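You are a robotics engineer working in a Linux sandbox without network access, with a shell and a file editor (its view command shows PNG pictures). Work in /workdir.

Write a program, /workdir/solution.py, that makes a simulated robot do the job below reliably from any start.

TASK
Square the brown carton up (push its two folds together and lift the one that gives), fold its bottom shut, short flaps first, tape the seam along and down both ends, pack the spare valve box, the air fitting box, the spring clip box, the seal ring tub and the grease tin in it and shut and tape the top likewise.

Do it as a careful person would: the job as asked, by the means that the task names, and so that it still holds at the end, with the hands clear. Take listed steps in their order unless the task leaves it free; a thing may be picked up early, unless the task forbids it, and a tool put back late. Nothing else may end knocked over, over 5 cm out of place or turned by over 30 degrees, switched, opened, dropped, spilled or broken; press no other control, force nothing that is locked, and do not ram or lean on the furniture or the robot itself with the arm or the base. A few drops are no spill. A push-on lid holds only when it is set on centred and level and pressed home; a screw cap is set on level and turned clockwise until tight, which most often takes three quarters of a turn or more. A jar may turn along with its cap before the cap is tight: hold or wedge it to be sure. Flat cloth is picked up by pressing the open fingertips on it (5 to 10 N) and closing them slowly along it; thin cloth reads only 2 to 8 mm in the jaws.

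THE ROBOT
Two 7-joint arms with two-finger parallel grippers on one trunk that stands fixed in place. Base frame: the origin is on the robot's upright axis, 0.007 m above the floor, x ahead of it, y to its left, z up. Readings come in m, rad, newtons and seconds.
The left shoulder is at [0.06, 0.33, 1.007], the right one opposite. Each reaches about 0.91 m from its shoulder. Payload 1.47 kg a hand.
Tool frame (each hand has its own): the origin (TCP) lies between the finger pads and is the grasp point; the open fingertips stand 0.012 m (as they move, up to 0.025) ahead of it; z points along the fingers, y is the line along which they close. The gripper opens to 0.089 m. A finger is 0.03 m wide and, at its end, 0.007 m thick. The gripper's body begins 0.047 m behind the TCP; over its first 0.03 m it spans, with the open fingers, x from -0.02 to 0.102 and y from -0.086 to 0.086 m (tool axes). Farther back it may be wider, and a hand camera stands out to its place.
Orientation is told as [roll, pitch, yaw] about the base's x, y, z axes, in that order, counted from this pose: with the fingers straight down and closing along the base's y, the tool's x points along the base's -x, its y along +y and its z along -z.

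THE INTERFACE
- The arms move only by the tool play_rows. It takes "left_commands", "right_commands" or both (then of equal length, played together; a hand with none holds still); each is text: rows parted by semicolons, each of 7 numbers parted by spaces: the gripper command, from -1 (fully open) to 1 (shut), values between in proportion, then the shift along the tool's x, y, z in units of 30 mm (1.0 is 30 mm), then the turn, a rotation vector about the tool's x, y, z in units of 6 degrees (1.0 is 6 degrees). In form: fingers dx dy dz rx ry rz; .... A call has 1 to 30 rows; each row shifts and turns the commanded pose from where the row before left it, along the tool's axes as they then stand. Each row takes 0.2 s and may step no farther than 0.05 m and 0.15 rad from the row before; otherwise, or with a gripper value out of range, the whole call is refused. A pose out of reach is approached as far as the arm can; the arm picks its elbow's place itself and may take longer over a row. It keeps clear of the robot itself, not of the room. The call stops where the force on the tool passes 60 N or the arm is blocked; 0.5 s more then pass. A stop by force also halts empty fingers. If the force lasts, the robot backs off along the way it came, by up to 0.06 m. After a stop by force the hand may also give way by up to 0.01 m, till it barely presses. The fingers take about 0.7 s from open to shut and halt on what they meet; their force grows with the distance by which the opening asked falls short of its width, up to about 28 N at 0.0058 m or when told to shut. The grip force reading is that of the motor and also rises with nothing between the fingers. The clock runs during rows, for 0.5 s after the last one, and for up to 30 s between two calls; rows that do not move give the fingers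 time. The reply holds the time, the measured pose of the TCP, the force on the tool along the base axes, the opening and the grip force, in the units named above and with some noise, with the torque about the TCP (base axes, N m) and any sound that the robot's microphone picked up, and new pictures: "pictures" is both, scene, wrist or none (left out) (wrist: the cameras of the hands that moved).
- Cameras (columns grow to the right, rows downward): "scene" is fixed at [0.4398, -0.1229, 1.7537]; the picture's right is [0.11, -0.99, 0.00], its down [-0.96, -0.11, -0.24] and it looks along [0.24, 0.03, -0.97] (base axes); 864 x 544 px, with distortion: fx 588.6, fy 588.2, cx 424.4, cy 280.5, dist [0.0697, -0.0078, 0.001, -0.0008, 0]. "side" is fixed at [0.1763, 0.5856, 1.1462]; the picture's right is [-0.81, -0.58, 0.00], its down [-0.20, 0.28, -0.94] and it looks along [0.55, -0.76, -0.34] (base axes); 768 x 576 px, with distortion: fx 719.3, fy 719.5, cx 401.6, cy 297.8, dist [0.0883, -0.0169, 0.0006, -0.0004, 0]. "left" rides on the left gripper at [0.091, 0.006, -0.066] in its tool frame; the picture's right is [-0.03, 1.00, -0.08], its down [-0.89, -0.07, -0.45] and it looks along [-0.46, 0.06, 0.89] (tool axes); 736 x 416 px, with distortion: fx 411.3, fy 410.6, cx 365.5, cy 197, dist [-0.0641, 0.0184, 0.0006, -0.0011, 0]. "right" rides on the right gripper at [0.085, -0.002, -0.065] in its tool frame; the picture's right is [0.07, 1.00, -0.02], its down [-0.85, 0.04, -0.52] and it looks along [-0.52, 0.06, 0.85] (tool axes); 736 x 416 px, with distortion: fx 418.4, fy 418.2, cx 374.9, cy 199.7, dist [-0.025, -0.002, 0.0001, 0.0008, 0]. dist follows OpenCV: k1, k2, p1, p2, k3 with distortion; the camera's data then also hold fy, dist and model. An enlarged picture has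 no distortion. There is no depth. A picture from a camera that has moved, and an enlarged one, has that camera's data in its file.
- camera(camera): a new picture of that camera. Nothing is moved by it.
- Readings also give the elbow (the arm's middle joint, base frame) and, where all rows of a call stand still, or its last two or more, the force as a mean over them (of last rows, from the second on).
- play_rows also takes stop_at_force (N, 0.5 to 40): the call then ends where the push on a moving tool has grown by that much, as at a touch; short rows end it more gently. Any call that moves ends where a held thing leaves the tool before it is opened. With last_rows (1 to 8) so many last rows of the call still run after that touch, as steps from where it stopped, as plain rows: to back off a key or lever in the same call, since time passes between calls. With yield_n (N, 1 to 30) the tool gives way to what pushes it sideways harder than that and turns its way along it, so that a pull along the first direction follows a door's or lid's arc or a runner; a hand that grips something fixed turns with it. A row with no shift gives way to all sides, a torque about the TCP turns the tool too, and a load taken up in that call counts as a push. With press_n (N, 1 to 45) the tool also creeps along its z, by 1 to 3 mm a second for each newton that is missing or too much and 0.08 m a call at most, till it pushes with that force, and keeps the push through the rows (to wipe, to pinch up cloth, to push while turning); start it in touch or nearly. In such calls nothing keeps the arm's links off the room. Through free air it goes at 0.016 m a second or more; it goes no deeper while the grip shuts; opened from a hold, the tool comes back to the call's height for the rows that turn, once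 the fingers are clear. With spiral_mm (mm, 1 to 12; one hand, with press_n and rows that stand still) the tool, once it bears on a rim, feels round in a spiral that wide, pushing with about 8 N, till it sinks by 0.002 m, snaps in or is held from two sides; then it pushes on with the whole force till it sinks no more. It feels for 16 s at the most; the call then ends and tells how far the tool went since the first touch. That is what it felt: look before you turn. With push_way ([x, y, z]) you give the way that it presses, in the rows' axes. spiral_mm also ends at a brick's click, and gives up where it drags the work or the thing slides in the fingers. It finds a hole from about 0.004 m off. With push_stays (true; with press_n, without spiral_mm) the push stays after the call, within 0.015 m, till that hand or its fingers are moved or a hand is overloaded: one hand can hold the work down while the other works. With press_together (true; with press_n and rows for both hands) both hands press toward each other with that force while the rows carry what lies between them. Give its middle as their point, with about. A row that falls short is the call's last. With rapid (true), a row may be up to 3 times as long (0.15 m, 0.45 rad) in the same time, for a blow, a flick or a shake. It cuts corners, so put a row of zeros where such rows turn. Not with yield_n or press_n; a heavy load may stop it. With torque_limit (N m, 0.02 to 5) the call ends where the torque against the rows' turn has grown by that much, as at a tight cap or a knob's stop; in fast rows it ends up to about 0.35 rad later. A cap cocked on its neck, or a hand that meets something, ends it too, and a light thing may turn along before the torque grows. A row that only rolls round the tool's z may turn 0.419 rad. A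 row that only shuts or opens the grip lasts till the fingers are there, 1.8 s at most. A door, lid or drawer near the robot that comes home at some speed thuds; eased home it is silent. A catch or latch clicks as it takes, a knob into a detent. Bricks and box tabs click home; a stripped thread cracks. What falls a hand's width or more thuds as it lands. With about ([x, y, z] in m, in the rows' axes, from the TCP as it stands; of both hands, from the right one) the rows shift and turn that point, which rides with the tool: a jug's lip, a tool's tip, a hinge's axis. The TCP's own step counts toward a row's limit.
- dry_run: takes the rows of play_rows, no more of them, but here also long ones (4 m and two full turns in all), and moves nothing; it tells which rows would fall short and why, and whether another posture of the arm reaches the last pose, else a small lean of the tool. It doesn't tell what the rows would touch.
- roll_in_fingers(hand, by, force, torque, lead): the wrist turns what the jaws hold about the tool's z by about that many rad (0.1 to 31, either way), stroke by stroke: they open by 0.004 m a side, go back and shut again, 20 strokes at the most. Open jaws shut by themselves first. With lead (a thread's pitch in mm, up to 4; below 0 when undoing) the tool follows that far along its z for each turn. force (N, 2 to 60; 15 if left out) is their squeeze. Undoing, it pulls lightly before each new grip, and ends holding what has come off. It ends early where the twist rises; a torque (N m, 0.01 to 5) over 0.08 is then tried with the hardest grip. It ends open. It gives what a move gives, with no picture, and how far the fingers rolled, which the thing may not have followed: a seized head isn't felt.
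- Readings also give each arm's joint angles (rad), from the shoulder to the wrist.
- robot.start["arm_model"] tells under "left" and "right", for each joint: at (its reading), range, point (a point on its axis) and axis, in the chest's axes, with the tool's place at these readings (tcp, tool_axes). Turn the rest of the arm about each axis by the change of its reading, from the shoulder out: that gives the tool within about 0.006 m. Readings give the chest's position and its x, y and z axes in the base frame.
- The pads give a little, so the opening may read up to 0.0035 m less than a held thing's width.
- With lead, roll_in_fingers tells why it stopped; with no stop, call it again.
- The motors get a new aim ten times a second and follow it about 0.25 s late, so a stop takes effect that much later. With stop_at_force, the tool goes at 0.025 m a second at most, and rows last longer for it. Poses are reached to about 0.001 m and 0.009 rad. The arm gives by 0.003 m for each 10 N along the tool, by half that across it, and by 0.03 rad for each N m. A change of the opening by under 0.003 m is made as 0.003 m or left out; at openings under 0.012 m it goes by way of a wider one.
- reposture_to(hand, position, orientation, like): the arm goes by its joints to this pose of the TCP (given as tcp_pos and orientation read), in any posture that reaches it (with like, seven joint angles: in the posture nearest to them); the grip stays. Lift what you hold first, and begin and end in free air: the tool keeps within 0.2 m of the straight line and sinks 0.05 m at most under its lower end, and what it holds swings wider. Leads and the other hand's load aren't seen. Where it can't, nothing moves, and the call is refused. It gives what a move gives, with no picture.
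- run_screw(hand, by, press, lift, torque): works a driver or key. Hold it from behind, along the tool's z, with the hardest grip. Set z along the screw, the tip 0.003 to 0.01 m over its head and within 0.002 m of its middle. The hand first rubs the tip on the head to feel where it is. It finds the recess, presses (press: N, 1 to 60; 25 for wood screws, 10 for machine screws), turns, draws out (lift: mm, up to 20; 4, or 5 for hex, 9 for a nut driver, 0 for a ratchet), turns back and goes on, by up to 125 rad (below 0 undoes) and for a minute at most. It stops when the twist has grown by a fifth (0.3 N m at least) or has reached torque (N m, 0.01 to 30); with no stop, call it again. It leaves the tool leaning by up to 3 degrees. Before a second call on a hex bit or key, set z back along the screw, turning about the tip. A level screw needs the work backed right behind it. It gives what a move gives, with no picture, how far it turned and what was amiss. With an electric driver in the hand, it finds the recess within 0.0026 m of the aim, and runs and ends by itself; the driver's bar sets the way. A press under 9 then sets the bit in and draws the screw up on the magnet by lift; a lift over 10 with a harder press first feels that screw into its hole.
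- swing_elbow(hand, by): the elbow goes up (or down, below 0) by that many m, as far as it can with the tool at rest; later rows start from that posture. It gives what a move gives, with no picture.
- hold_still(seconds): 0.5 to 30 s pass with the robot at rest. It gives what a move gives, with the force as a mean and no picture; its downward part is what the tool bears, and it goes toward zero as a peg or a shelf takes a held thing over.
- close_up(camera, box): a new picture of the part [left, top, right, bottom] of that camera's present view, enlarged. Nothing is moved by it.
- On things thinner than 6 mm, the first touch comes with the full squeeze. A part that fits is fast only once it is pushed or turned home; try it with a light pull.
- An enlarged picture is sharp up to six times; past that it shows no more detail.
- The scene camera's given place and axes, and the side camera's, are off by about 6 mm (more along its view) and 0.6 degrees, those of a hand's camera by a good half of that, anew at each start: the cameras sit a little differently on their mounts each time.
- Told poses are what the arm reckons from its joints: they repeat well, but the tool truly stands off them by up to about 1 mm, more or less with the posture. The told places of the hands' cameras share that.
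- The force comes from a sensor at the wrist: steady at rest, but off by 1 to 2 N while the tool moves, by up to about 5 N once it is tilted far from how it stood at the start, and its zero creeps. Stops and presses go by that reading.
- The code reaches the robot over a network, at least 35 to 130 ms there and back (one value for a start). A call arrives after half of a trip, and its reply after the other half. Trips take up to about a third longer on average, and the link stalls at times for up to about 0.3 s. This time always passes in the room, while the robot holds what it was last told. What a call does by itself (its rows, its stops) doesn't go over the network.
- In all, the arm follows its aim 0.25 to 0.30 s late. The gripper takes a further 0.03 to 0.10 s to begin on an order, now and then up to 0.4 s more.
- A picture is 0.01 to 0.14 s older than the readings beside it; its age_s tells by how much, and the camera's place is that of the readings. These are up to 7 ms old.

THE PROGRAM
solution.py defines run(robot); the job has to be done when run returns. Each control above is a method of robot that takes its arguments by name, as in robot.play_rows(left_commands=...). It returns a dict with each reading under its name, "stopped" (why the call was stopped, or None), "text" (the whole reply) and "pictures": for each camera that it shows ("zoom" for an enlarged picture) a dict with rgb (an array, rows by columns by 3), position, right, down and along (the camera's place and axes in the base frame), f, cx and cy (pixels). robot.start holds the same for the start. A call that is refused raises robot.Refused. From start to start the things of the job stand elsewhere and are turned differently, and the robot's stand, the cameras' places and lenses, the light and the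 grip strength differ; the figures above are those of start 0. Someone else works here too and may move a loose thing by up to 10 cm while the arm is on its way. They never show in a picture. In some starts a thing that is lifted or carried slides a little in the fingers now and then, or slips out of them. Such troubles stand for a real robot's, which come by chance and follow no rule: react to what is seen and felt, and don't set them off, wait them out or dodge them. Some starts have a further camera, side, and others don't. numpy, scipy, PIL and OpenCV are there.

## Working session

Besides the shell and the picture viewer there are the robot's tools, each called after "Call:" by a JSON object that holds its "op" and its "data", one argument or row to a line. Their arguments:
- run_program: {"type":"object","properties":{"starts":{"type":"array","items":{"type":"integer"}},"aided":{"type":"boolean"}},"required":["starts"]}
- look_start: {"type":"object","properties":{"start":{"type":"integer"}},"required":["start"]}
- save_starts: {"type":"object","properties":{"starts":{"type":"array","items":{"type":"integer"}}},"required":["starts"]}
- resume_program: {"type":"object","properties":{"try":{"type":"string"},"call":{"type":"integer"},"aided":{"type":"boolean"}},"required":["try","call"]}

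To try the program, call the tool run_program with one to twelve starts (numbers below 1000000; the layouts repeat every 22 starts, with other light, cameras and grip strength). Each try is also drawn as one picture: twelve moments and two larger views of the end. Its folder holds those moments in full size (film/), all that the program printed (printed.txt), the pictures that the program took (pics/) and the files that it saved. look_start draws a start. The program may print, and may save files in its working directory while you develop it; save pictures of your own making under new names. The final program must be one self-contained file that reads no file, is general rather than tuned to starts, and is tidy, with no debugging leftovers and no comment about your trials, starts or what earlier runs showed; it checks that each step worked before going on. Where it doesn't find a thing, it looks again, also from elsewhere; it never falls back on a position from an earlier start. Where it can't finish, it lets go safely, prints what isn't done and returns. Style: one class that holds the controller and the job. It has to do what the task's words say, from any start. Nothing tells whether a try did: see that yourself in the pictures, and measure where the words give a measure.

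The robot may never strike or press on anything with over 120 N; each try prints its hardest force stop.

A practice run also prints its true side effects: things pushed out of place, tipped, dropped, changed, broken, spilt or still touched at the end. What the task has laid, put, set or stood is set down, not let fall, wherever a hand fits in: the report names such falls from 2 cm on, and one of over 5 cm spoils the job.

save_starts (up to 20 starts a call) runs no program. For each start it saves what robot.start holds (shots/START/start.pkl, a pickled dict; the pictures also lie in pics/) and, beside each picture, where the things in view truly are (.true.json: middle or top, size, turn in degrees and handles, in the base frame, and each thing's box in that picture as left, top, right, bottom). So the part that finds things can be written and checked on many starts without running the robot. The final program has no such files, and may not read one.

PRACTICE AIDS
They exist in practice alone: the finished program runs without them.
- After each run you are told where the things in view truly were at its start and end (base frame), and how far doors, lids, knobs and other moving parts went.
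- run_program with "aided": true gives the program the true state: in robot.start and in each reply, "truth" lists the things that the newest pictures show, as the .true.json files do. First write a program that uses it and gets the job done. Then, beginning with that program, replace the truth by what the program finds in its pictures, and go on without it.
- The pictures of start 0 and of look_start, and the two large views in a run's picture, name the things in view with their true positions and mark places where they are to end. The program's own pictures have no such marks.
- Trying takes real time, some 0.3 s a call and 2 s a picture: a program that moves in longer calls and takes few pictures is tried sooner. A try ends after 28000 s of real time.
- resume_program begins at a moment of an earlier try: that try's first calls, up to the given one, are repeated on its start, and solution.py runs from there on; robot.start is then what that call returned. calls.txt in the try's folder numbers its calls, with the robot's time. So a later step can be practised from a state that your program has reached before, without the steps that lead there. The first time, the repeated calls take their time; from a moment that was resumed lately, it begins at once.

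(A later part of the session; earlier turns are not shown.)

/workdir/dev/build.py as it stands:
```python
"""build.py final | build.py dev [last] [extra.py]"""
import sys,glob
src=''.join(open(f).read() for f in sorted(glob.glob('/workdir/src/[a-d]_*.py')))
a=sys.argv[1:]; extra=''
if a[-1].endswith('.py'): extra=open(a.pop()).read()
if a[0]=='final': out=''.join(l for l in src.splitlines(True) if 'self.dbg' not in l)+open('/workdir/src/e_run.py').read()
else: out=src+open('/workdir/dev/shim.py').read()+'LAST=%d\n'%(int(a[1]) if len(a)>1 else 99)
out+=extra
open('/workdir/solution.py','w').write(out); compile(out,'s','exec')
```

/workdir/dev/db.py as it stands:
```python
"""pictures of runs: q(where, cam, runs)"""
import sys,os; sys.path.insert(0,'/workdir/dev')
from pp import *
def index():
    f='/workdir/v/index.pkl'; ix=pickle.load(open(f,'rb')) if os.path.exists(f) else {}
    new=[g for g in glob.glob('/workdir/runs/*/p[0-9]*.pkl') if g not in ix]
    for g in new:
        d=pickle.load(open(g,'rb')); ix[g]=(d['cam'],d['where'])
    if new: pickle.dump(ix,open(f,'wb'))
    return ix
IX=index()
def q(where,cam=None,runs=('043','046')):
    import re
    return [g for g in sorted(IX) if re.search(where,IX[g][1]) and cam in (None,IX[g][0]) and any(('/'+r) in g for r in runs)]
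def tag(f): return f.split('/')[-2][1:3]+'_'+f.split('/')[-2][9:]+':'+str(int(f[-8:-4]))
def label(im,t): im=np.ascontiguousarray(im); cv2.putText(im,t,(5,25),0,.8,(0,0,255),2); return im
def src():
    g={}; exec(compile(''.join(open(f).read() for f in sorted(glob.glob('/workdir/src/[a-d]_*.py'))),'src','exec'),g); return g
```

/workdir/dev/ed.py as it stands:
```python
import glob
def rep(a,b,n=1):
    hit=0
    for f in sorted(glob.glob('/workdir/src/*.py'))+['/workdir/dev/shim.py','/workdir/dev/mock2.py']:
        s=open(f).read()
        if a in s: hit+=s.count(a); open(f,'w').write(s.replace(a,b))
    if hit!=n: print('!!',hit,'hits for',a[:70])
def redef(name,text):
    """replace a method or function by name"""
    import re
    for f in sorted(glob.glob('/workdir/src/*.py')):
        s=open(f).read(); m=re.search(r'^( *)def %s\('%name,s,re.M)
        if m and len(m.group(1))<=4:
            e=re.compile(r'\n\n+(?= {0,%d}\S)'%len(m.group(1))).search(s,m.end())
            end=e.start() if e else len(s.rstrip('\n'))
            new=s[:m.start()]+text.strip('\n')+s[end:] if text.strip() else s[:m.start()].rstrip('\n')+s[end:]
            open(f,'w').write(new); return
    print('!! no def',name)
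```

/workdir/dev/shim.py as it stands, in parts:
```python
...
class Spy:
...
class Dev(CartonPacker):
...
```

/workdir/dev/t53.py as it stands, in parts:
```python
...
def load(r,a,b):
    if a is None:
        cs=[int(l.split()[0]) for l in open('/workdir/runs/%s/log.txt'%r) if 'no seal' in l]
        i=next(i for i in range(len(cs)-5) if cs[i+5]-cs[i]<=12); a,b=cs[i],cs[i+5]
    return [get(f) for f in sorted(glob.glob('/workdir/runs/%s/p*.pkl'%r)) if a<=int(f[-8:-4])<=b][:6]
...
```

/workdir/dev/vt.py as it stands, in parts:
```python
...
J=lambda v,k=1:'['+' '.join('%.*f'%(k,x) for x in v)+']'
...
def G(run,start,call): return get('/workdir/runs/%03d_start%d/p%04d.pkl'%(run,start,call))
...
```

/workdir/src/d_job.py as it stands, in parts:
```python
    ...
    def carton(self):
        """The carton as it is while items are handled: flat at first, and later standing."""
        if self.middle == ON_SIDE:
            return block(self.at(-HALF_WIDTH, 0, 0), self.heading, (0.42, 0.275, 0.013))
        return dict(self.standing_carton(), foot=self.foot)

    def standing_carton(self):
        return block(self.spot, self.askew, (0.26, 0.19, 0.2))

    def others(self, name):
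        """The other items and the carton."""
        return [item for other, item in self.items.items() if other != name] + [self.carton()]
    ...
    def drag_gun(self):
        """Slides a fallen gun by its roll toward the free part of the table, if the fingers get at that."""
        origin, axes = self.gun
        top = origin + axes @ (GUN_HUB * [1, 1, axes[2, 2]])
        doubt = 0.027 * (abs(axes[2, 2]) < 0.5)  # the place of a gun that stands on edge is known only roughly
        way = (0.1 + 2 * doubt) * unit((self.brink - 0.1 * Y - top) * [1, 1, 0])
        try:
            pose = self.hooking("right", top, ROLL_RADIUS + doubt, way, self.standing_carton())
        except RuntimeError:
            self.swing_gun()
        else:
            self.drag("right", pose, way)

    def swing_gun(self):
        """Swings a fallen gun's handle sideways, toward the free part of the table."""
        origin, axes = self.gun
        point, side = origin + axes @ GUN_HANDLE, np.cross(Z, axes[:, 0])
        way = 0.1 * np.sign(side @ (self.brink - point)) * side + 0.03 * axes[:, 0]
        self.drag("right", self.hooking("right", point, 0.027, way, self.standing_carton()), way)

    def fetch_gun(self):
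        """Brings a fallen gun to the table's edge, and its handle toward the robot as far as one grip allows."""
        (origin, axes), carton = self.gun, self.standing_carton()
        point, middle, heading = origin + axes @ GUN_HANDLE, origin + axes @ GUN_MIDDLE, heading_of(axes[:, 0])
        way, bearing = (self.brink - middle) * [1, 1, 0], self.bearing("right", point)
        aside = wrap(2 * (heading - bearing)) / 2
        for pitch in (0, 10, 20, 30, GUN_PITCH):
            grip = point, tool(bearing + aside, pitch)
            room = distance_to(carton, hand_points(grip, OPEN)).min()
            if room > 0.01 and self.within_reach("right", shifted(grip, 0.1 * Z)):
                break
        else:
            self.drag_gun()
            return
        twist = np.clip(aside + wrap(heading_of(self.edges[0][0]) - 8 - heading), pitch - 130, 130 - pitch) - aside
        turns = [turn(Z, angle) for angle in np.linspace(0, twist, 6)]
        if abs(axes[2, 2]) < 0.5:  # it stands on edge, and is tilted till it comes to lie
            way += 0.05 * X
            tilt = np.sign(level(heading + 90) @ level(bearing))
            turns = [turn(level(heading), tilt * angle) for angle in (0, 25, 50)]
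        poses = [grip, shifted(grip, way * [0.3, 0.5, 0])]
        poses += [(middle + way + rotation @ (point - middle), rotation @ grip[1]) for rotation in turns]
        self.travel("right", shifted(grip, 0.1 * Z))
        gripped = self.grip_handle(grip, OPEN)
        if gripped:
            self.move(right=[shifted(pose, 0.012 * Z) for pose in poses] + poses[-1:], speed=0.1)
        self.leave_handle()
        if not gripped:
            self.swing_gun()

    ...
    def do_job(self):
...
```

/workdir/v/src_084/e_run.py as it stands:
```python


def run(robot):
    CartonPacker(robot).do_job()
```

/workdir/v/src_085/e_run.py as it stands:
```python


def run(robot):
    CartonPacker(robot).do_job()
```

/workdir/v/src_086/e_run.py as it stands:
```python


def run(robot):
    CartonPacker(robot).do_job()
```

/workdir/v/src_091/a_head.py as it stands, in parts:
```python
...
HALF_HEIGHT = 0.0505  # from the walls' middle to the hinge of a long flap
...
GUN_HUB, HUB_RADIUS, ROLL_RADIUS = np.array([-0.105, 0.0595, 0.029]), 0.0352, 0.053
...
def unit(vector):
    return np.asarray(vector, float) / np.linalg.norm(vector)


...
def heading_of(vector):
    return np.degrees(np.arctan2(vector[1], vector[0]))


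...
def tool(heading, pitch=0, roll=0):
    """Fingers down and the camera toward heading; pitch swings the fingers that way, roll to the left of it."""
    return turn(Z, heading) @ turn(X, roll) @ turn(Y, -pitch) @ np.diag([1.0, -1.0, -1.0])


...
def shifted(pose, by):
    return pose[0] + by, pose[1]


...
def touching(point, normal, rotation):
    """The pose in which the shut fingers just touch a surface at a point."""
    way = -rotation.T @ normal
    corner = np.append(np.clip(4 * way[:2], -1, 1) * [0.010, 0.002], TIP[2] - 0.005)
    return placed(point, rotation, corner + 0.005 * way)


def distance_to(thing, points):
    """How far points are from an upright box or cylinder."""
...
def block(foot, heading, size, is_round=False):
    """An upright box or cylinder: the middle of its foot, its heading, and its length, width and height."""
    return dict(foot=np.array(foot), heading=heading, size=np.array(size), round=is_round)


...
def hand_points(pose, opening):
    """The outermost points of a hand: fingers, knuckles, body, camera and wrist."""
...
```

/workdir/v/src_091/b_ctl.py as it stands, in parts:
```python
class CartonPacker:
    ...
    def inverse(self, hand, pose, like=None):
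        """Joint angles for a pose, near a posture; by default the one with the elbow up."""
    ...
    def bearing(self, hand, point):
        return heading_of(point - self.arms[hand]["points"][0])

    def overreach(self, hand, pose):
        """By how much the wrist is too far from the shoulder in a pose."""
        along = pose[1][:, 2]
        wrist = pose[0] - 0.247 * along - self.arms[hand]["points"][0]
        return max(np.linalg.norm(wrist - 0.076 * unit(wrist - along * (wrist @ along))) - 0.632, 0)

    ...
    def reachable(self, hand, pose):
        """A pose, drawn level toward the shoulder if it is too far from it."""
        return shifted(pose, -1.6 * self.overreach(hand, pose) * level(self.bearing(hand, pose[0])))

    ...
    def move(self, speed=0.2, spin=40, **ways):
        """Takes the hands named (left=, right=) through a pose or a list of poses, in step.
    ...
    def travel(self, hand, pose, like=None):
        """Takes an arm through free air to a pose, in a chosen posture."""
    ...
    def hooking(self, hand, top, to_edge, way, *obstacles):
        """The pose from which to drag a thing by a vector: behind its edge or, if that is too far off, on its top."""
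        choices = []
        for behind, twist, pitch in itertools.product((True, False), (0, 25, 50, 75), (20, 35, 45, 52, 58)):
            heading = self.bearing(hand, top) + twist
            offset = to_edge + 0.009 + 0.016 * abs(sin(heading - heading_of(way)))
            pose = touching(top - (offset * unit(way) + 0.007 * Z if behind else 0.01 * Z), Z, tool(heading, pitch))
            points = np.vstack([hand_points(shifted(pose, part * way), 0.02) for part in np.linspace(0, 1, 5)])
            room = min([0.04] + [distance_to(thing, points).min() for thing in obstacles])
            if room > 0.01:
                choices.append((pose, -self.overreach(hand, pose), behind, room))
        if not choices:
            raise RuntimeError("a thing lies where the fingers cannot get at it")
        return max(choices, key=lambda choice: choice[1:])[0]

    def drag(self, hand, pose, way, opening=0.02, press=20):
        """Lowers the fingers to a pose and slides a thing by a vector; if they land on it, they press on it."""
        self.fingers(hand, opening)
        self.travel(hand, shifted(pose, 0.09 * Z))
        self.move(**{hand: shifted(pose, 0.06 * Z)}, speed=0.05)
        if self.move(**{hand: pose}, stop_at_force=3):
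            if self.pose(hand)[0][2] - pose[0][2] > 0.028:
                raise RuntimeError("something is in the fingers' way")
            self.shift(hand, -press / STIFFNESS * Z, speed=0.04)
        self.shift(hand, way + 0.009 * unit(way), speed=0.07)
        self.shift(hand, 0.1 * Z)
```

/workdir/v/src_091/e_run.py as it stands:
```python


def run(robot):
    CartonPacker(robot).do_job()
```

View /workdir/v/a.png

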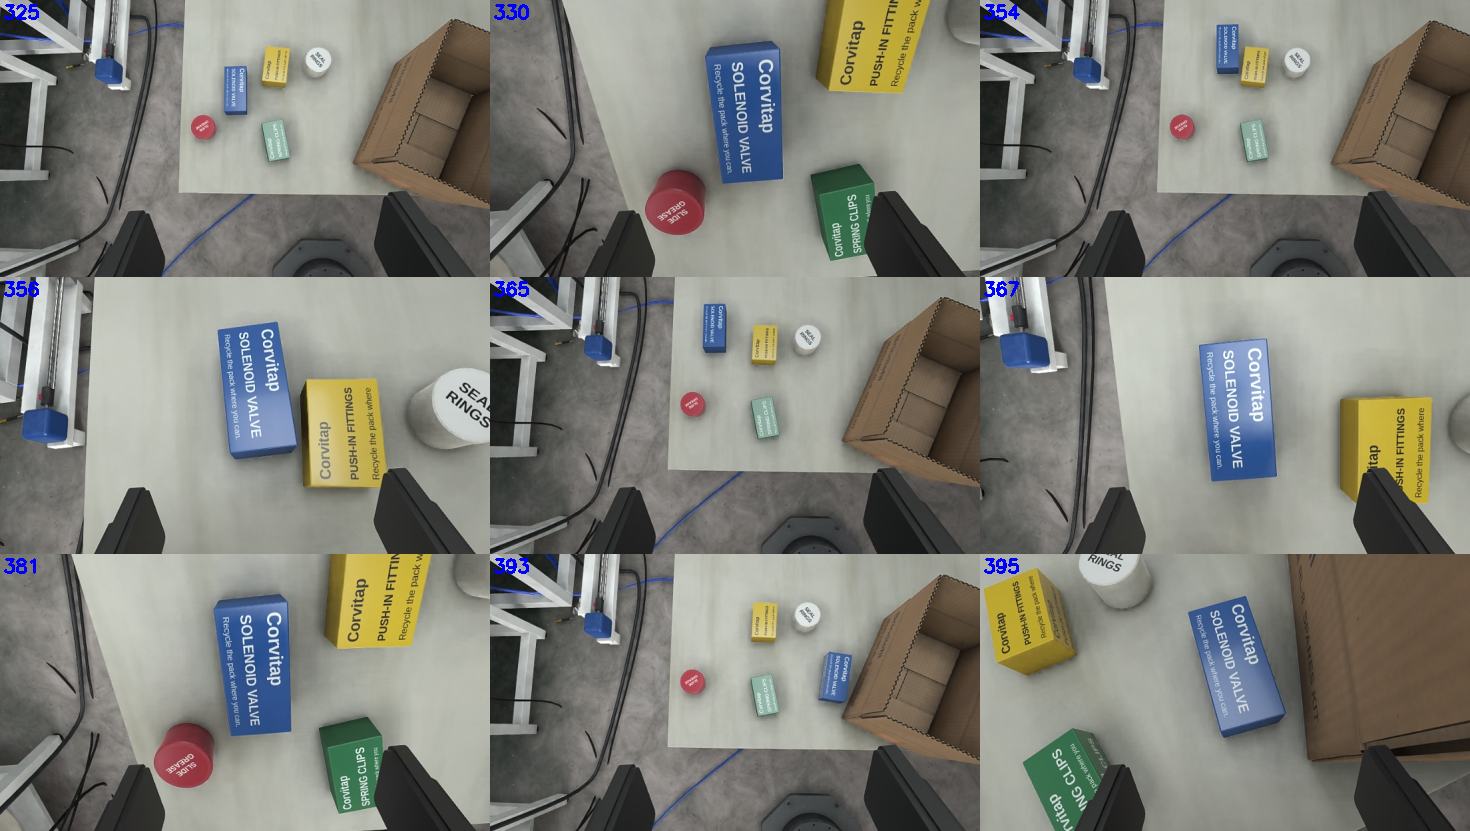

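```bash
cd /workdir && cat dev/vt.py; sed -n '/^STEP 8/,$p' runs/090_start353/log.txt | cut -c1-170 | head -30; sed -n 607,674p src/d_job.py; sed -n 839,862p src/d_job.py; grep -n "seam_held" src/*.py
```

```text
"""offline harness for the vision"""
import sys,json,time; sys.path.insert(0,'/workdir/dev')
from db import *
G_=src(); globals().update({k:v for k,v in G_.items() if not k.startswith('__')})
np.set_printoptions(precision=2,suppress=True,linewidth=220)
J=lambda v,k=1:'['+' '.join('%.*f'%(k,x) for x in v)+']'
def white(p):
    P=np.array([(x,y,.76) for x in np.arange(.55,.85,.01) for y in np.arange(-.65,.3,.01)]); uv=project(p,P).round().astype(int)
    ok=(uv>=0).all(1)&(uv<p['rgb'].shape[1::-1]).all(1); c=p['rgb'][uv[ok,1],uv[ok,0]]; m=c.min(1)
    return np.median(c[m>=.85*np.percentile(m,85)],0)
WH={};TAB={}
def get(f):
    d=getp(f); r=f.split('/')[-2]+'/'; k=(r,d['cam'])
    if k not in WH: WH[k]=white(getp(q('',d['cam'],[r])[0])['pic'])
    d['pic']['balanced']=cv2.GaussianBlur((d['pic']['rgb']/WH[k]).astype(np.float32),(0,0),.8)
    d['T']={t['name']:t for t in d['truth'] or []}
    if r not in TAB: TAB[r]=pickle.load(open('/workdir/runs/'+r+'s01.pkl','rb'))[1]
    s=CartonPacker.__new__(CartonPacker); s.__dict__.update(d['state']); s.table=TAB[r]['table']; s.edges=TAB[r]['edges']; s.spot=TAB[r]['spot']; d['s']=s
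    return d
def draw(p,P,c=(0,255,255),im=None):
    im=p['rgb'].copy() if im is None else im
    u=project(p,P); h=u[cv2.convexHull(u.astype(np.float32),returnPoints=False)[:,0]]
    cv2.polylines(im,[(h*16).astype(np.int32)],True,c,1,cv2.LINE_AA,4); return im
def dots(im,u,c=(255,0,255)):
    u=np.round(u).astype(int); ok=(u>=0).all(1)&(u<im.shape[1::-1]).all(1); im[u[ok,1],u[ok,0]]=c; return im
MOUNTS=pickle.load(open('/workdir/v/mounts.pkl','rb'))
_get=get
def get(f):
    d=_get(f); r=f.split('/')[-2]; m=TAB[r+'/'].get('mounts',{}).get(d['cam'],np.zeros(6))
    if not m.any(): m=MOUNTS.get((r[9:],d['cam']),m)
    d['cal']=m.any(); d['pic']=remounted(d['pic'],m); return d
_get2=get
def get(f):
    if int(f.split('/')[-2][:3])<48: return _get2(f)
    d=getp(f); s=CartonPacker.__new__(CartonPacker); s.__dict__.update(d['state']); d['s']=s; c=d['cam']
    d['pic']['balanced']=cv2.GaussianBlur((d['pic']['rgb']/(s.whites[c] if c in s.whites else white(d['pic']))).astype(np.float32),(0,0),.8)
    d['pic']=remounted(d['pic'],s.mounts.get(c,np.zeros(6))); d['T']={t['name']:t for t in d['truth'] or []}; d['cal']=True; return d
def G(run,start,call): return get('/workdir/runs/%03d_start%d/p%04d.pkl'%(run,start,call))
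def get(f):
    d=getp(f); s=CartonPacker.__new__(CartonPacker); s.__dict__.update(d['state']); d['s']=s; c=d['cam']; k=(f[:-9],c)
    if k not in WH: WH[k]=table_colour(getp(next(g for g in sorted(glob.glob(f[:-9]+'p0*.pkl')) if pickle.load(open(g,'rb'))['cam']==c))['pic'],.76)
    d['pic']=remounted(balanced(d['pic'],WH[k]),s.mounts.get(c,np.zeros(6))); d['T']={t['name']:t for t in d['truth'] or []}; d['cal']=True; return d
STEP 8 tape_seam call 437 t 824
  440 carton -0.4 moved [-0.2 -1.1] 0.0 share 0.86
  442 gun ('[834 -550]', 18, 1)
  444 gun ('[831 -550]', 18, 1)
  448 inhand [-1.5 0.3 -0.6 -2.7]
  452 inhand [0.8 0.2 -1.2 6.3]
! 454 what the right hand held has slipped out lay_strip:1771<tape_seam:1815
  461 carton -0.5 moved [-0.0 0.4] 0.1 share 0.76
  463 gun None
  465 gun None
  467 gun None
  469 gun None
  471 gun ('[830 -95]', -108, 1)
! 472 the right arm does not reach [ 0.827 -0.142  0.931] inverse:441<travel:549<drag:593
  477 carton -0.5 moved [0.1 -0.0] -0.0 share 0.75
  479 gun None
  481 gun None
  483 gun None
  485 gun None
  487 gun ('[830 -95]', -108, 1)
! 488 the right arm does not reach [ 0.827 -0.142  0.931] inverse:441<travel:549<drag:593
  493 carton -0.4 moved [-0.2 0.1] -0.0 share 0.75
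  495 gun None
  497 gun None
  499 gun None
  501 gun None
  503 gun ('[830 -95]', -109, 1)
! 504 the right arm does not reach [ 0.827 -0.142  0.931] inverse:441<travel:549<drag:593
  509 carton -0.5 moved [0.0 -0.3] -0.0 share 0.76
  511 gun None
        return self.holding_gun((point, np.column_stack([-back, np.cross(back, side), side])))

    def take_gun(self):
        """Takes up the gun by its handle, after bringing it to lie so that this can be done."""
        self.gun_in_hand = grip_on_gun()
        for _ in range(10):
            self.look_for_gun()
            remedy = self.remedy_for_gun()
            if remedy:
                remedy()
                if self.seam_held:
                    self.hold_seam()
                    self.look_at_seam()
            elif self.look_closely_at_gun():
                if self.grip_handle(self.holding_gun(self.gun)):
                    self.gun_as_gripped = self.find_gun_in_hand(self.picture("right", open_hand=False))
                    if self.gun_as_gripped is not None:
                        self.holding["right"], self.handle_width = True, self.now["right_opening"]
                        self.shift("right", 0.06 * Z, speed=0.05)
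                        return
                self.leave_handle()
        raise RuntimeError("the tape gun could not be taken up")

    def remedy_for_gun(self):
        """What has to be done next so that the gun can be taken up as it lies, or None."""
        origin, axes = self.gun
        end, hub_up = origin + axes @ GUN_END, axes[2, 2]
        if hub_up < -0.5 and self.inside_table(end) < -0.03 and abs(heading_of(axes[:, 0]) + 8) < 15:
            return self.roll_gun_over
        if (hub_up < 0.5 or axes[:, 0] @ level(self.bearing("right", origin + axes @ GUN_GRIP)) < -0.25
                or np.any(distance_to(self.standing_carton(), [origin, end]) < (0.07, 0.13))):
            return self.fetch_gun
        if not self.within_reach("right", shifted(self.holding_gun(self.gun), 0.05 * Z)):
            return self.pull_gun
        return None

    def grip_handle(self, pose, opening=0.065):
        """Lowers the right fingers round the gun's handle and shuts them; returns whether they have it."""
        self.opening["right"] = opening
        self.move(right=shifted(pose, 0.045 * Z), speed=0.1)
        self.move(right=pose, stop_at_force=4)
        if np.linalg.norm(self.pose("right")[0] - pose[0]) > 0.005:
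            return False
        self.fingers("right", 0)
        return self.has_hold("right")

    def leave_handle(self):
        self.holding["right"] = False
        self.fingers("right", 0.075)
        self.shift("right", 0.05 * Z, 0.08 * Z - 0.04 * X)

    def measure_gun_in_hand(self):
        slip = self.find_gun_in_hand(self.picture("right", open_hand=False))
        if slip is None:
            raise RuntimeError("the tape gun sits askew in the fingers")
        self.gun_in_hand = grip_on_gun(*(slip - self.gun_as_gripped))

    def pull_gun(self):
        """Slides the gun nearer: by its handle if it lies crosswise, which turns it too, or else by its roll."""
        origin, axes = self.gun
        outward = level(self.bearing("right", origin + axes @ GUN_HUB))
        crosswise = outward @ axes[:, 1]
        if abs(crosswise) > 0.5:
            top, to_edge = [-0.215, GUN_GRIP[1], 0.012], 0.014
            way = -0.06 * unit(outward + np.sign(crosswise) * axes[:, 1])
        else:
            top, to_edge, way = GUN_HUB, ROLL_RADIUS, -0.07 * outward
        self.drag("right", self.hooking("right", origin + axes @ top, to_edge, way), way)
    def tape_seam(self):
        """Tapes the seam; once more if the tape is not seen all along."""
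        strips = 0
        while self.seam_held or not self.tape_is_laid():
            if strips == 2:
                raise RuntimeError("the tape does not lie all along the seam and down both ends")
            if not self.seam_held:
                self.turn_shut(self.askew)
                self.shut_long_flaps()
            self.look_at_seam()
            self.take_gun()
            self.raise_gun()
            self.lay_strip()
            self.put_gun_back()
            strips += 1

    def tidy_gun(self):
        """Puts the gun back if it is not where it belongs."""
        self.look_for_gun()
        (origin, axes), (home, home_axes) = self.gun, self.place_for_gun()
        if (np.linalg.norm(origin - home + (axes - home_axes) @ GUN_MIDDLE) > 0.02
                or abs(wrap(heading_of(axes[:, 0]) - heading_of(home_axes[:, 0]))) > 10):
            self.take_gun()
            self.put_gun_back()
src/b_ctl.py:23:        self.seam_held = False  # whether the left hand keeps the flaps down
src/d_job.py:591:        self.seam_held = -0.007 < offset[2] < 0.008 and np.linalg.norm(offset) < 0.032
src/d_job.py:592:        if not self.seam_held:
src/d_job.py:617:                if self.seam_held:
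src/d_job.py:804:            self.askew, self.seam_held = self.heading - 10, False
src/d_job.py:821:        self.seam_held = False
src/d_job.py:842:        while self.seam_held or not self.tape_is_laid():
src/d_job.py:845:            if not self.seam_held:
src/d_job.py:983:                    if not self.seam_held:
```

```bash
cd /workdir && cat > /tmp/g1.py <<'EOF'
import sys; sys.path.insert(0,'/workdir/dev')
from vt import *
d=G(90,353,477); s=d['s']
origin,axes=s.gun
top = origin + axes @ (GUN_HUB * [1, 1, axes[2, 2]])
way = 0.1 * unit((s.brink - 0.1 * Y - top) * [1, 1, 0])
print('top',J(top*1e3),'way',J(way*1e3),'spot',J(s.spot*1e3),s.askew,'gap',distance_to(s.standing_carton(),top*[1,1,0]))
for h in (0.2,0.115):
    c=block(s.spot,s.askew,(0.26,0.19,h))
    p=s.hooking('right',top,ROLL_RADIUS,way,c)
    print(h,J(p[0]*1e3),'heading %.0f pitch %.0f'%(heading_of(p[1][:,0]),np.degrees(np.arccos(-p[1][2,2]))),'over %.1f %.1f'%(1e3*s.overreach('right',p),1e3*s.overreach('right',shifted(p,.09*Z))))
# share of places round the carton from which the roll can be hooked
for h in (0.2,0.115):
    c=block(s.spot,s.askew,(0.26,0.19,h)); rows=[]
    for x in np.arange(0.9,0.55,-0.025):
        r=''
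        for y in np.arange(0.0,-0.45,-0.025):
            t=np.array([x,y,top[2]])
            if distance_to(c,t*[1,1,0])[0]<0.047: r+='#'; continue
            w=0.1*unit((s.brink-0.1*Y-t)*[1,1,0])
            try: p=s.hooking('right',t,ROLL_RADIUS,w,c); r+='.' if s.overreach('right',p)<0.005 else 'o'
            except RuntimeError: r+='x'
        rows.append('%.3f %s'%(x,r))
    print('\n'.join(rows)); print()
EOF
python3 /tmp/g1.py; grep -n "def overreach" -A14 src/b_ctl.py
```

```text
top [826.6 -132.7 826.6] way [-34.3 -93.9 -0.0] spot [661.2 -50.0 768.6] 147.05262085772748 gap [0.05]
0.2 [826.5 -141.5 841.1] heading 89 pitch 52 over 56.7 60.5
0.115 [829.4 -132.0 842.8] heading 14 pitch 20 over 7.9 20.0
0.900 ooooo.............
0.875 oooooo............
0.850 x###o.............
0.825 #####oo...........
0.800 #######o..........
0.775 ########..........
0.750 ##########........
0.725 ##########........
0.700 ##########........
0.675 ##########........
0.650 #########.........
0.625 ########..........
0.600 ########..........
0.575 #######...........

0.900 oooo..............
0.875 ooooo.............
0.850 o###o.............
0.825 #####o............
0.800 #######...........
0.775 ########..........
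0.750 ##########........
0.725 ##########........
0.700 ##########........
0.675 ##########........
0.650 #########.........
0.625 ########..........
0.600 ########..........
0.575 #######...........

80:    def overreach(self, hand, pose):
81-        """By how much the wrist is too far from the shoulder in a pose."""
82-        along = pose[1][:, 2]
83-        wrist = pose[0] - 0.247 * along - self.arms[hand]["points"][0]
84-        return max(np.linalg.norm(wrist - 0.076 * unit(wrist - along * (wrist @ along))) - 0.632, 0)
85-
86-    def within_reach(self, hand, pose):
87-        return self.overreach(hand, pose) == 0
88-
89-    def reachable(self, hand, pose):
90-        """A pose, drawn level toward the shoulder if it is too far from it."""
91-        return shifted(pose, -1.6 * self.overreach(hand, pose) * level(self.bearing(hand, pose[0])))
92-
93-    # ---------------------------------------------------------------------------------------------------- motion
94-
```

```bash
cd /workdir && ls dev; grep -n "def travel" -A32 src/b_ctl.py; grep -n "def inverse" -A22 src/b_ctl.py
```

```text
base.py
build.py
cap.py
chk.sh
db.py
e1.py
e10.py
e2.py
e3.py
e4.py
e5.py
e6.py
e7.py
e8.py
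e9.py
ed.py
ends.py
g1.py
g2.py
g3.py
g4.py
g5.py
gl.sh
k1.py
k2.py
k3.py
k4.py
k5.py
k6.py
k7.py
k8.py
last.sh
lib.py
mall.sh
mc.py
mk.sh
mock.py
mock2.py
mock3.py
mock4.py
mont.py
pk.py
pk2.py
plan_view.py
post.py
pp.py
r10.py
r11.py
r12.py
r13.py
r9.py
shim.py
sq.py
sum.sh
summ.py
t1.py
t10.py
t2.py
t20.py
t21.py
t22.py
t23.py
t24.py
t25.py
t26.py
t27.py
t28.py
t29.py
t3.py
t30.py
t31.py
t32.py
t33.py
t34.py
t35.py
t36.py
t37.py
t38.py
t39.py
t4.py
t40.py
t41.py
t42.py
t43.py
t44.py
t45.py
t46.py
t47.py
t48.py
t49.py
t5.py
t50.py
t51.py
t52.py
t53.py
t54.py
t55.py
t56.py
t57.py
t58.py
t59.py
t6.py
t60.py
t7.py
t8.py
t9.py
top.py
tr.sh
unused.py
util.py
vt.py
x1.py
x_beside.py
x_far.py
x_fold.py
x_reach.py
179:    def travel(self, hand, pose, like=None):
180-        """Takes an arm through free air to a pose, in a chosen posture."""
181-        if all(np.allclose(new, old, atol=0.01) for new, old in zip(pose, self.aim[hand])):
182-            return
183-        goal = self.inverse(hand, pose, like)
184-        for parts in (1, 3, 8):
185-            start = np.array(self.now[hand + "_joint angles"])
186-            try:
187-                for part in range(1, parts + 1):
188-                    joints = start + (goal - start) * part / parts
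189-                    self.reposture(hand, pose if part == parts else self.forward(hand, joints)[0], joints)
190-                return
191-            except self.robot.Refused:
192-                continue
193-        raise RuntimeError(f"the {hand} arm found no way to {np.round(pose[0], 3)}")
194-
195-    def reposture(self, hand, pose, joints):
196-        for _ in range(3):
197-            reply = self.call("reposture_to", hand=hand, position=pose[0].tolist(), like=joints.tolist(),
198-                              orientation=Rotation.from_matrix(pose[1] @ DOWN).as_euler("xyz").tolist())
199-            self.aim[hand] = self.pose(hand)
200-            if not reply["stopped"]:
201-                return
202-            if "left the tool" not in reply["stopped"]:
203-                break
204-        raise RuntimeError("a move was stopped: " + reply["stopped"])
205-
206-    def rest(self, hand):
207-        self.travel(hand, resting(hand))
208-
209-    def hooking(self, hand, top, to_edge, way, *obstacles):
210-        """The pose from which to drag a thing by a vector: behind its edge or, if that is too far off, on its top."""
211-        choices = []
58:    def inverse(self, hand, pose, like=None):
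59-        """Joint angles for a pose, near a posture; by default the one with the elbow up."""
60-        if like is None:
61-            side = 1 if hand == "left" else -1
62-            bearing = self.bearing(hand, pose[0])
63-            roll = wrap(heading_of(pose[1][:, 0]) - bearing)
64-            like = [-side * np.radians(bearing), 0.4, 0, 1.5, 0, 1.0, side * np.radians(roll)]
65-        joints = np.array(like, float)
66-        low, high = self.arms[hand]["range"]
67-        for _ in range(200):
68-            (tcp, rotation), jacobian = self.forward(hand, joints)
69-            error = np.append(pose[0] - tcp, 0.3 * Rotation.from_matrix(pose[1] @ rotation.T).as_rotvec())
70-            size = np.linalg.norm(error)
71-            if size < 3e-4:
72-                return joints
73-            step = jacobian.T @ np.linalg.solve(jacobian @ jacobian.T + (1e-5 + 0.02 * size) * np.eye(6), error)
74-            joints = np.clip(joints + step * min(1, 0.4 / np.abs(step).max()), low + 0.02, high - 0.02)
75-        raise RuntimeError(f"the {hand} arm does not reach {np.round(pose[0], 3)}")
76-
77-    def bearing(self, hand, point):
78-        return heading_of(point - self.arms[hand]["points"][0])
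79-
80-    def overreach(self, hand, pose):
```

```bash
cd /workdir && cat > /tmp/e2.py <<'EOF'
import sys; sys.path.insert(0,'/workdir/dev')
from ed import *
redef('standing_carton','''
    def standing_carton(self):
        height = self.middle + HALF_HEIGHT + 0.01 if self.seam_held else 0.2
        return block(self.spot, self.askew, (0.26, 0.19, height))
''')
rep('''        self.travel(hand, shifted(pose, 0.09 * Z))
        self.move(**{hand: shifted(pose, 0.06 * Z)}, speed=0.05)
''','''        self.travel(hand, self.reachable(hand, shifted(pose, 0.09 * Z)))
        self.move(**{hand: self.reachable(hand, shifted(pose, 0.06 * Z))}, speed=0.05)
''')
EOF
sed -n 10,36p src/b_ctl.py; sed -n 95,178p src/b_ctl.py
```

```text
        self.aim = {hand: self.pose(hand) for hand in HANDS}
        self.opening = {hand: self.now[hand + "_opening"] for hand in HANDS}
        self.holding = {hand: False for hand in HANDS}
        self.sounds = []
        self.whites = {}  # the table's colour in each camera
        self.mounts = {hand: np.zeros(6) for hand in HANDS}  # the shift and turn by which each camera is off
        self.table = 0.76  # its height: a guess for the first look, then felt
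        self.edges = []  # its front and left edge, each as an inward normal and a distance
        self.spot = np.array([0.63, -0.15, self.table])  # where on it the carton is worked on
        self.askew = 150  # the heading of the carton's length for folding, packing and taping
        self.brink = None  # where by its front edge a fallen tape gun is brought
        self.foot, self.heading, self.middle = None, ACROSS, ON_SIDE  # how the carton rests
        self.folded = []  # the rests in which its upper flaps have been folded
        self.seam_held = False  # whether the left hand keeps the flaps down
        self.items = {}  # those that are on the table
        self.packed = []
        self.gun = None  # the tape gun's pose on the table
        self.gun_home = None
        self.gun_in_hand = grip_on_gun()
        self.gun_as_gripped = None  # the slip that the camera tells while there is none
        self.handle_width = None  # the opening with which it was gripped
        self.gun_weight = None  # the force that the wrist reads while the gun touches nothing

    # ------------------------------------------------------------------------------------------------ kinematics

    def read_arm(self, hand):
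        start = self.robot.start
    def call(self, control, **arguments):
        """Uses one of the robot's controls, takes in its reply, and checks that nothing held is lost."""
        reply = getattr(self.robot, control)(**arguments)
        if "left_tcp_pos" in reply:
            self.now = reply
        if reply.get("stopped") or "out of reach" in reply["text"]:
            self.aim = {hand: self.pose(hand) for hand in HANDS}
        for line in reply["text"].splitlines():
            if line.startswith("heard:"):
                self.sounds += [sound.strip() for sound in line[6:].split(",")]
        for hand in HANDS:
            if self.holding[hand] and not self.has_hold(hand):
                self.holding[hand] = False
                self.aim[hand] = self.pose(hand)
                raise RuntimeError(f"what the {hand} hand held has slipped out")
        return reply

    def pose(self, hand):
        rotation = Rotation.from_euler("xyz", self.now[hand + "_orientation"]).as_matrix() @ DOWN
        return np.array(self.now[hand + "_tcp_pos"]), rotation

    def force(self, hand):
        return np.array(self.now[hand + "_wrist_force"])

    def has_hold(self, hand):
        return self.now[hand + "_opening"] > 0.004 and self.now[hand + "_finger_force"] > 1.5

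    def move(self, speed=0.2, spin=40, **ways):
        """Takes the hands named (left=, right=) through a pose or a list of poses, in step.

        With stop_at_force, it returns whether a touch ended the move.
        """
        options = {key: ways.pop(key) for key in list(ways) if key not in HANDS}
        ways = {hand: [way] if isinstance(way, tuple) else way for hand, way in ways.items()}
        steps, last = [], {hand: self.aim[hand] for hand in ways}
        for poses in zip(*ways.values()):
            goal = dict(zip(ways, poses))
            shifts = {hand: goal[hand][0] - last[hand][0] for hand in ways}
            turns = {hand: Rotation.from_matrix(last[hand][1].T @ goal[hand][1]).as_rotvec() for hand in ways}
            seconds = max(max(np.linalg.norm(shifts[hand]) / speed, np.degrees(np.linalg.norm(turns[hand])) / spin)
                          for hand in ways)
            for part in np.linspace(0, 1, int(seconds / 0.2) + 2)[1:]:
                steps.append({hand: (last[hand][0] + part * shifts[hand],
                                     last[hand][1] @ Rotation.from_rotvec(part * turns[hand]).as_matrix())
                              for hand in ways})
            last = goal
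        for first in range(0, len(steps), 30):
            chunk = steps[first:first + 30]
            commands = {hand + "_commands": ";".join(self.row(hand, step[hand]) for step in chunk) for hand in ways}
            reply = self.call("play_rows", **commands, **options)
            if "out of reach" in reply["text"]:
                raise RuntimeError("a pose was out of reach")
            if not reply["stopped"]:
                continue
            if "left the tool" not in reply["stopped"]:
                if "stop_at_force" in options:
                    return True
                raise RuntimeError("a move was stopped: " + reply["stopped"])
            done = np.argmin([sum(np.linalg.norm(step[hand][0] - self.aim[hand][0])
                                  + 0.1 * np.linalg.norm(step[hand][1] - self.aim[hand][1]) for hand in ways)
                              for step in chunk])
            rest = {hand: [step[hand] for step in steps[first + done:]] for hand in ways}
            return self.move(speed, spin, **rest, **options)
        return False

    def row(self, hand, pose):
        """The row that takes a hand on from its aim to a pose, which becomes its aim."""
        position, rotation = self.aim[hand]
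        self.aim[hand] = pose
        numbers = [np.clip(1 - 2 * self.opening[hand] / OPEN, -1, 1), *(rotation.T @ (pose[0] - position) / 0.03),
                   *(Rotation.from_matrix(rotation.T @ pose[1]).as_rotvec(degrees=True) / 6)]
        return " ".join(f"{number:.5f}" for number in numbers)

    def move_pairs(self, pairs, **options):
        return self.move(left=[pair[0] for pair in pairs], right=[pair[1] for pair in pairs], **options)

    def shift(self, hand, *steps, **options):
        """Moves a hand by one vector after another."""
        return self.move(**{hand: [shifted(self.aim[hand], by) for by in np.cumsum(steps, axis=0)]}, **options)

    def fingers(self, hand, opening):
        self.opening[hand] = opening
        self.move(**{hand: self.aim[hand]})
```

```bash
cd /workdir && python3 - <<'EOF'
import sys; sys.path.insert(0,'/workdir/dev')
from ed import *
redef('standing_carton','''
    def standing_carton(self):
        height = self.middle + HALF_HEIGHT + 0.013 if self.seam_held else 0.2
        return block(self.spot, self.askew, (0.26, 0.19, height))
''')
EOF
cat > /tmp/g2.py <<'EOF'
import sys; sys.path.insert(0,'/workdir/dev')
from vt import *
d=G(90,353,477); s=d['s']
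origin,axes=s.gun
top = origin + axes @ (GUN_HUB * [1, 1, axes[2, 2]])
way = 0.1 * unit((s.brink - 0.1 * Y - top) * [1, 1, 0])
p=s.hooking('right',top,ROLL_RADIUS,way,s.standing_carton())
print(s.seam_held,J(p[0]*1e3),'heading %.0f pitch %.0f'%(heading_of(p[1][:,0]),np.degrees(np.arccos(-p[1][2,2]))))
for z in (0,.06,.09):
    try: print(z,s.inverse('right',shifted(p,z*Z)))
    except RuntimeError as e: print(z,e)
for tw in (-25,0,12,25,50):
  for pitch in (20,28,35,45):
    pose=touching(top-0.01*Z,Z,tool(s.bearing('right',top)+tw,pitch))
    pts=np.vstack([hand_points(shifted(pose,part*way),0.02) for part in np.linspace(0,1,5)])
    print(tw,pitch,'room %.0f over %.0f %.0f'%(1e3*distance_to(s.standing_carton(),pts).min(),1e3*s.overreach('right',pose),1e3*s.overreach('right',shifted(pose,.09*Z))),end=' | ')
  print()
EOF
python3 /tmp/g2.py
```

```text
True [855.2 -61.4 845.8] heading 14 pitch 20
0 the right arm does not reach [ 0.85 -0.06  0.85]
0.06 the right arm does not reach [ 0.85 -0.06  0.91]
0.09 the right arm does not reach [ 0.85 -0.06  0.94]
-25 20 room 16 over 16 28 | -25 28 room 5 over 0 0 | -25 35 room -7 over 0 0 | -25 45 room -24 over 0 0 | 
0 20 room 10 over 8 20 | 0 28 room 5 over 0 0 | 0 35 room -7 over 0 0 | 0 45 room -24 over 0 0 | 
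12 20 room 10 over 10 22 | 12 28 room 5 over 0 0 | 12 35 room -7 over 0 0 | 12 45 room -14 over 0 0 | 
25 20 room 10 over 16 28 | 25 28 room 7 over 0 0 | 25 35 room 3 over 0 0 | 25 45 room -4 over 0 0 | 
50 20 room 10 over 37 50 | 50 28 room 7 over 18 29 | 50 35 room 3 over 3 12 | 50 45 room -1 over 0 0 | 
```

```bash
cd /workdir && python3 - <<'EOF'
import sys; sys.path.insert(0,'/workdir/dev')
from ed import *
rep('(0, 25, 50, 75), (20, 35, 45, 52, 58)):','(0, 25, 50, 75), (20, 28, 35, 45, 52, 58)):')
rep('''            if room > 0.01:
                choices.append((pose, -self.overreach(hand, pose), behind, room))''','''            if room > 0.002:
                choices.append((pose, -self.overreach(hand, pose), room > 0.01, behind, room))''')
rep('ROLL_RADIUS + doubt, way, self.standing_carton())','ROLL_RADIUS + doubt, way, self.carton())')
rep('point, 0.027, way, self.standing_carton()), way)','point, 0.027, way, self.carton()), way)')
rep('(origin, axes), carton = self.gun, self.standing_carton()','(origin, axes), carton = self.gun, self.carton()')
rep('return dict(self.standing_carton(), foot=self.foot)','return dict(self.standing_carton(), foot=self.foot, heading=self.heading)')
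EOF
sed -i 's/s.standing_carton()/s.carton()/' /tmp/g2.py; python3 /tmp/g2.py | head -4
cat > dev/x_res.py <<'EOF'

import base64,zlib
def run(robot):
    global TRACE
    sys.stdout=open('log.txt','w',buffering=1); TRACE=open('trace.txt','w',buffering=1)
    spy=Spy(robot); s=spy.P=Dev.__new__(Dev); s.__dict__.update(pickle.loads(zlib.decompress(base64.b64decode(STATE))))
    s.robot=spy; spy.last=s.now=robot.hold_still(seconds=0.5)
    steps=s.steps()[FIRST:]; Dev.steps=lambda s:steps; s.k=20; s.do_job()
EOF
python3 - <<'EOF'
import pickle,base64,zlib
st=pickle.load(open('/workdir/runs/090_start353/p0461.pkl','rb'))['state']
open('/tmp/x.py','w').write(open('/workdir/dev/x_res.py').read()+'FIRST=8\nSTATE=%r\n'%base64.b64encode(zlib.compress(pickle.dumps(st))))
EOF
python3 dev/build.py dev 99 /tmp/x.py; sed -n '458,463p' runs/090_start353/calls.txt; grep -E '^46[01] ' runs/090_start353/trace.txt | cut -c1-100
```

```text
True [826.5 -132.8 843.0] heading 39 pitch 28
0 [ 0.14  1.03  0.12  1.    0.2   0.69 -0.63]
0.06 [ 0.15  0.96  0.1   0.95  0.2   0.81 -0.61]
0.09 [ 0.16  0.95  0.09  0.89  0.2   0.88 -0.59]
458 862.7 s reposture_to
459 865.6 s reposture_to
460 867.0 s play_rows
461 867.1 s camera
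462 870.6 s reposture_to
463 870.7 s camera
460 867 fingers:543<look_at_seam:934<tape_seam:1812 r p[578 -205 1115] F[0.3 -0.7 0.3] o88.7/0 q[0.0
461 867 look_at_seam:934<tape_seam:1812 right
```

Call:
{"op": "resume_program", "data": {
  "try": "090_start353",
  "call": 461
}}

```text
start 353: the program ran to its end; ended at 1305 s after 250 calls; force stops 0; side effects: none; picture: runs/094_start353/film.png
truly, at the start (base frame, m): brown carton middle [0.677, -0.207, 0.77], turned -86.0 degrees; spare valve box middle [0.874, 0.18, 0.786], turned -32.0 degrees; brown carton inside top [0.632, -0.21, 0.857], turned -86.0 degrees; air fitting box middle [0.596, 0.119, 0.784], turned 115.0 degrees; spring clip box middle [0.73, 0.128, 0.783], turned -167.0 degrees; seal ring tub middle [0.687, 0.294, 0.789], turned 78.0 degrees; grease tin middle [0.593, 0.012, 0.785], turned 86.0 degrees; brown carton left bottom flap middle [0.585, -0.178, 0.777], turned to 0.0 degrees (shut 90.0, open 0.0); brown carton front bottom flap middle [0.583, -0.213, 0.77], turned to -0.0 degrees (shut 90.0, open 0.0); brown carton left wall middle [0.674, -0.172, 0.777], turned to 2.0 degrees (shut 90.0, open 0.0); brown carton back bottom flap middle [0.595, -0.382, 0.78], turned to 0.0 degrees (shut 90.0, open 0.0); brown carton right bottom flap middle [0.601, -0.417, 0.773], turned to -0.0 degrees (shut 90.0, open 0.0); brown carton back wall middle [0.688, -0.376, 0.78], turned to 178.0 degrees (shut 90.0, open 0.0); brown carton left top flap middle [0.764, -0.165, 0.777], turned to 0.0 degrees (shut 90.0, open 0.0); brown carton front top flap middle [0.77, -0.2, 0.77], turned to -0.0 degrees (shut 90.0, open 0.0); brown carton right wall middle [0.691, -0.411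, 0.773], turned to 2.0 degrees (shut 90.0, open 0.0)
truly, at the end (base frame, m): brown carton middle [0.711, 0.022, 0.821], turned -33.0 degrees
truly, parts that move: brown carton left bottom flap turns from 90 (shut) to 0 (open) degrees: 0 at the start, 0 to 98.9 on the way, 89.7 at the end; brown carton front bottom flap turns from 90 (shut) to 0 (open) degrees: -0 at the start, -0 to 90.3 on the way, 90 at the end; brown carton left wall turns from 90 (shut) to 0 (open) degrees: 2 at the start, 2 to 103.6 on the way, 90.5 at the end; brown carton back bottom flap turns from 90 (shut) to 0 (open) degrees: 0 at the start, 0 to 90.3 on the way, 90 at the end; brown carton right bottom flap turns from 90 (shut) to 0 (open) degrees: -0 at the start, -0 to 97.2 on the way, 89.7 at the end; brown carton back wall turns from 90 (shut) to 0 (open) degrees: 178 at the start, 45 to 178 on the way, 89.5 at the end; brown carton left top flap turns from 90 (shut) to 0 (open) degrees: 0 at the start, 0 to 97.7 on the way, 90 at the end; brown carton front top flap turns from 90 (shut) to 0 (open) degrees: -0 at the start, -0.9 to 90.3 on the way, 90.3 at the end
```

```bash
cd /workdir && cp v/final_091.py solution.py; grep -v "gun None" runs/094_start353/log.txt | cut -c1-150; python3 - <<'EOF'
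import re,numpy as np
m=[]
for l in open('/workdir/runs/094_start353/trace.txt'):
    for f in re.findall(r'F\[([^\]]*)\]',l): m.append((round(float(np.linalg.norm([float(x) for x in f.split()])),1),' '.join(l.split()[:3])))
print(sorted(m)[-4:])
EOF
```

```text
STEP 21 tape_seam call 0 t 868
  1 carton -0.5 moved [-0.4 0.4] 0.1 share 0.75
  11 gun ('[830 -95]', -108, 1)
  23 carton -0.5 moved [0.7 -0.1] 0.0 share 0.83
  25 gun ('[792 -200]', -109, 1)
  35 carton -0.4 moved [-0.3 0.1] -0.0 share 0.86
  37 gun ('[741 -280]', -120, 1)
  47 carton -0.5 moved [-0.0 -0.1] 0.0 share 0.86
  49 gun ('[717 -380]', -118, 1)
  60 carton -0.4 moved [-0.1 0.0] -0.1 share 0.86
  62 gun ('[660 -495]', -48, 1)
  64 gun ('[658 -494]', -47, 1)
  68 inhand [-0.6 0.1 -0.8 -1.1]
  72 inhand [2.6 -0.2 2.6 14.9]
  109 carton -0.4 moved [0.6 -0.9] -0.0 share 0.95
  109 tape False [0.39 0.46 0.49 0.55 0.54 0.54 0.51 0.43 0.41 0.03 0.02 0.01]
  123 carton -0.6 moved [-0.0 0.6] 0.0 share 0.85
  125 gun ('[835 -547]', 18, 1)
  127 gun ('[832 -548]', 18, 1)
  131 inhand [-0.6 -0.6 -0.5 -1.2]
  135 inhand [5.2 0.4 4.3 13.8]
  172 carton -0.4 moved [0.5 -0.9] -0.1 share 0.95
  172 tape False [0.38 0.46 0.49 0.56 0.54 0.55 0.51 0.44 0.42 0.03 0.02 0.01]
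! 172 the tape does not lie all along the seam and down both ends tape_seam:1811
  177 carton -0.5 moved [0.3 0.3] 0.0 share 0.95
  177 tape False [0.39 0.47 0.49 0.55 0.54 0.54 0.49 0.42 0.41 0.03 0.02 0.01]
  191 carton -0.6 moved [-0.5 0.6] 0.0 share 0.85
  195 gun ('[833 -549]', 17, 1)
  197 gun ('[832 -549]', 17, 1)
  201 inhand [-1.1 -0.5 -0.2 -1.1]
  205 inhand [0.9 -0.1 -0.2 8.3]
  241 carton -0.4 moved [0.5 -0.9] -0.0 share 0.94
  241 tape True [0.38 0.46 0.48 0.55 0.53 0.54 0.49 0.42 0.40 0.37 0.31 0.18]
  245 tape True [0.98 0.89 0.73]
  248 tape True [0.16 0.16 0.16]
STEP 22 tidy_gun call 248 t 1305
  249 gun ('[832 -550]', 17, 1)
[(40.7, '89 1018 roll:1756<lay_strip:1793<tape_seam:1818'), (40.9, '88 1016 lay_strip:1792<tape_seam:1818'), (41.0, '91 1020 roll:1756<roll_on_wall:1733<lay_strip:1794'), (41.3, '98 1028 lay_strip:1802<tape_seam:1818')]
```

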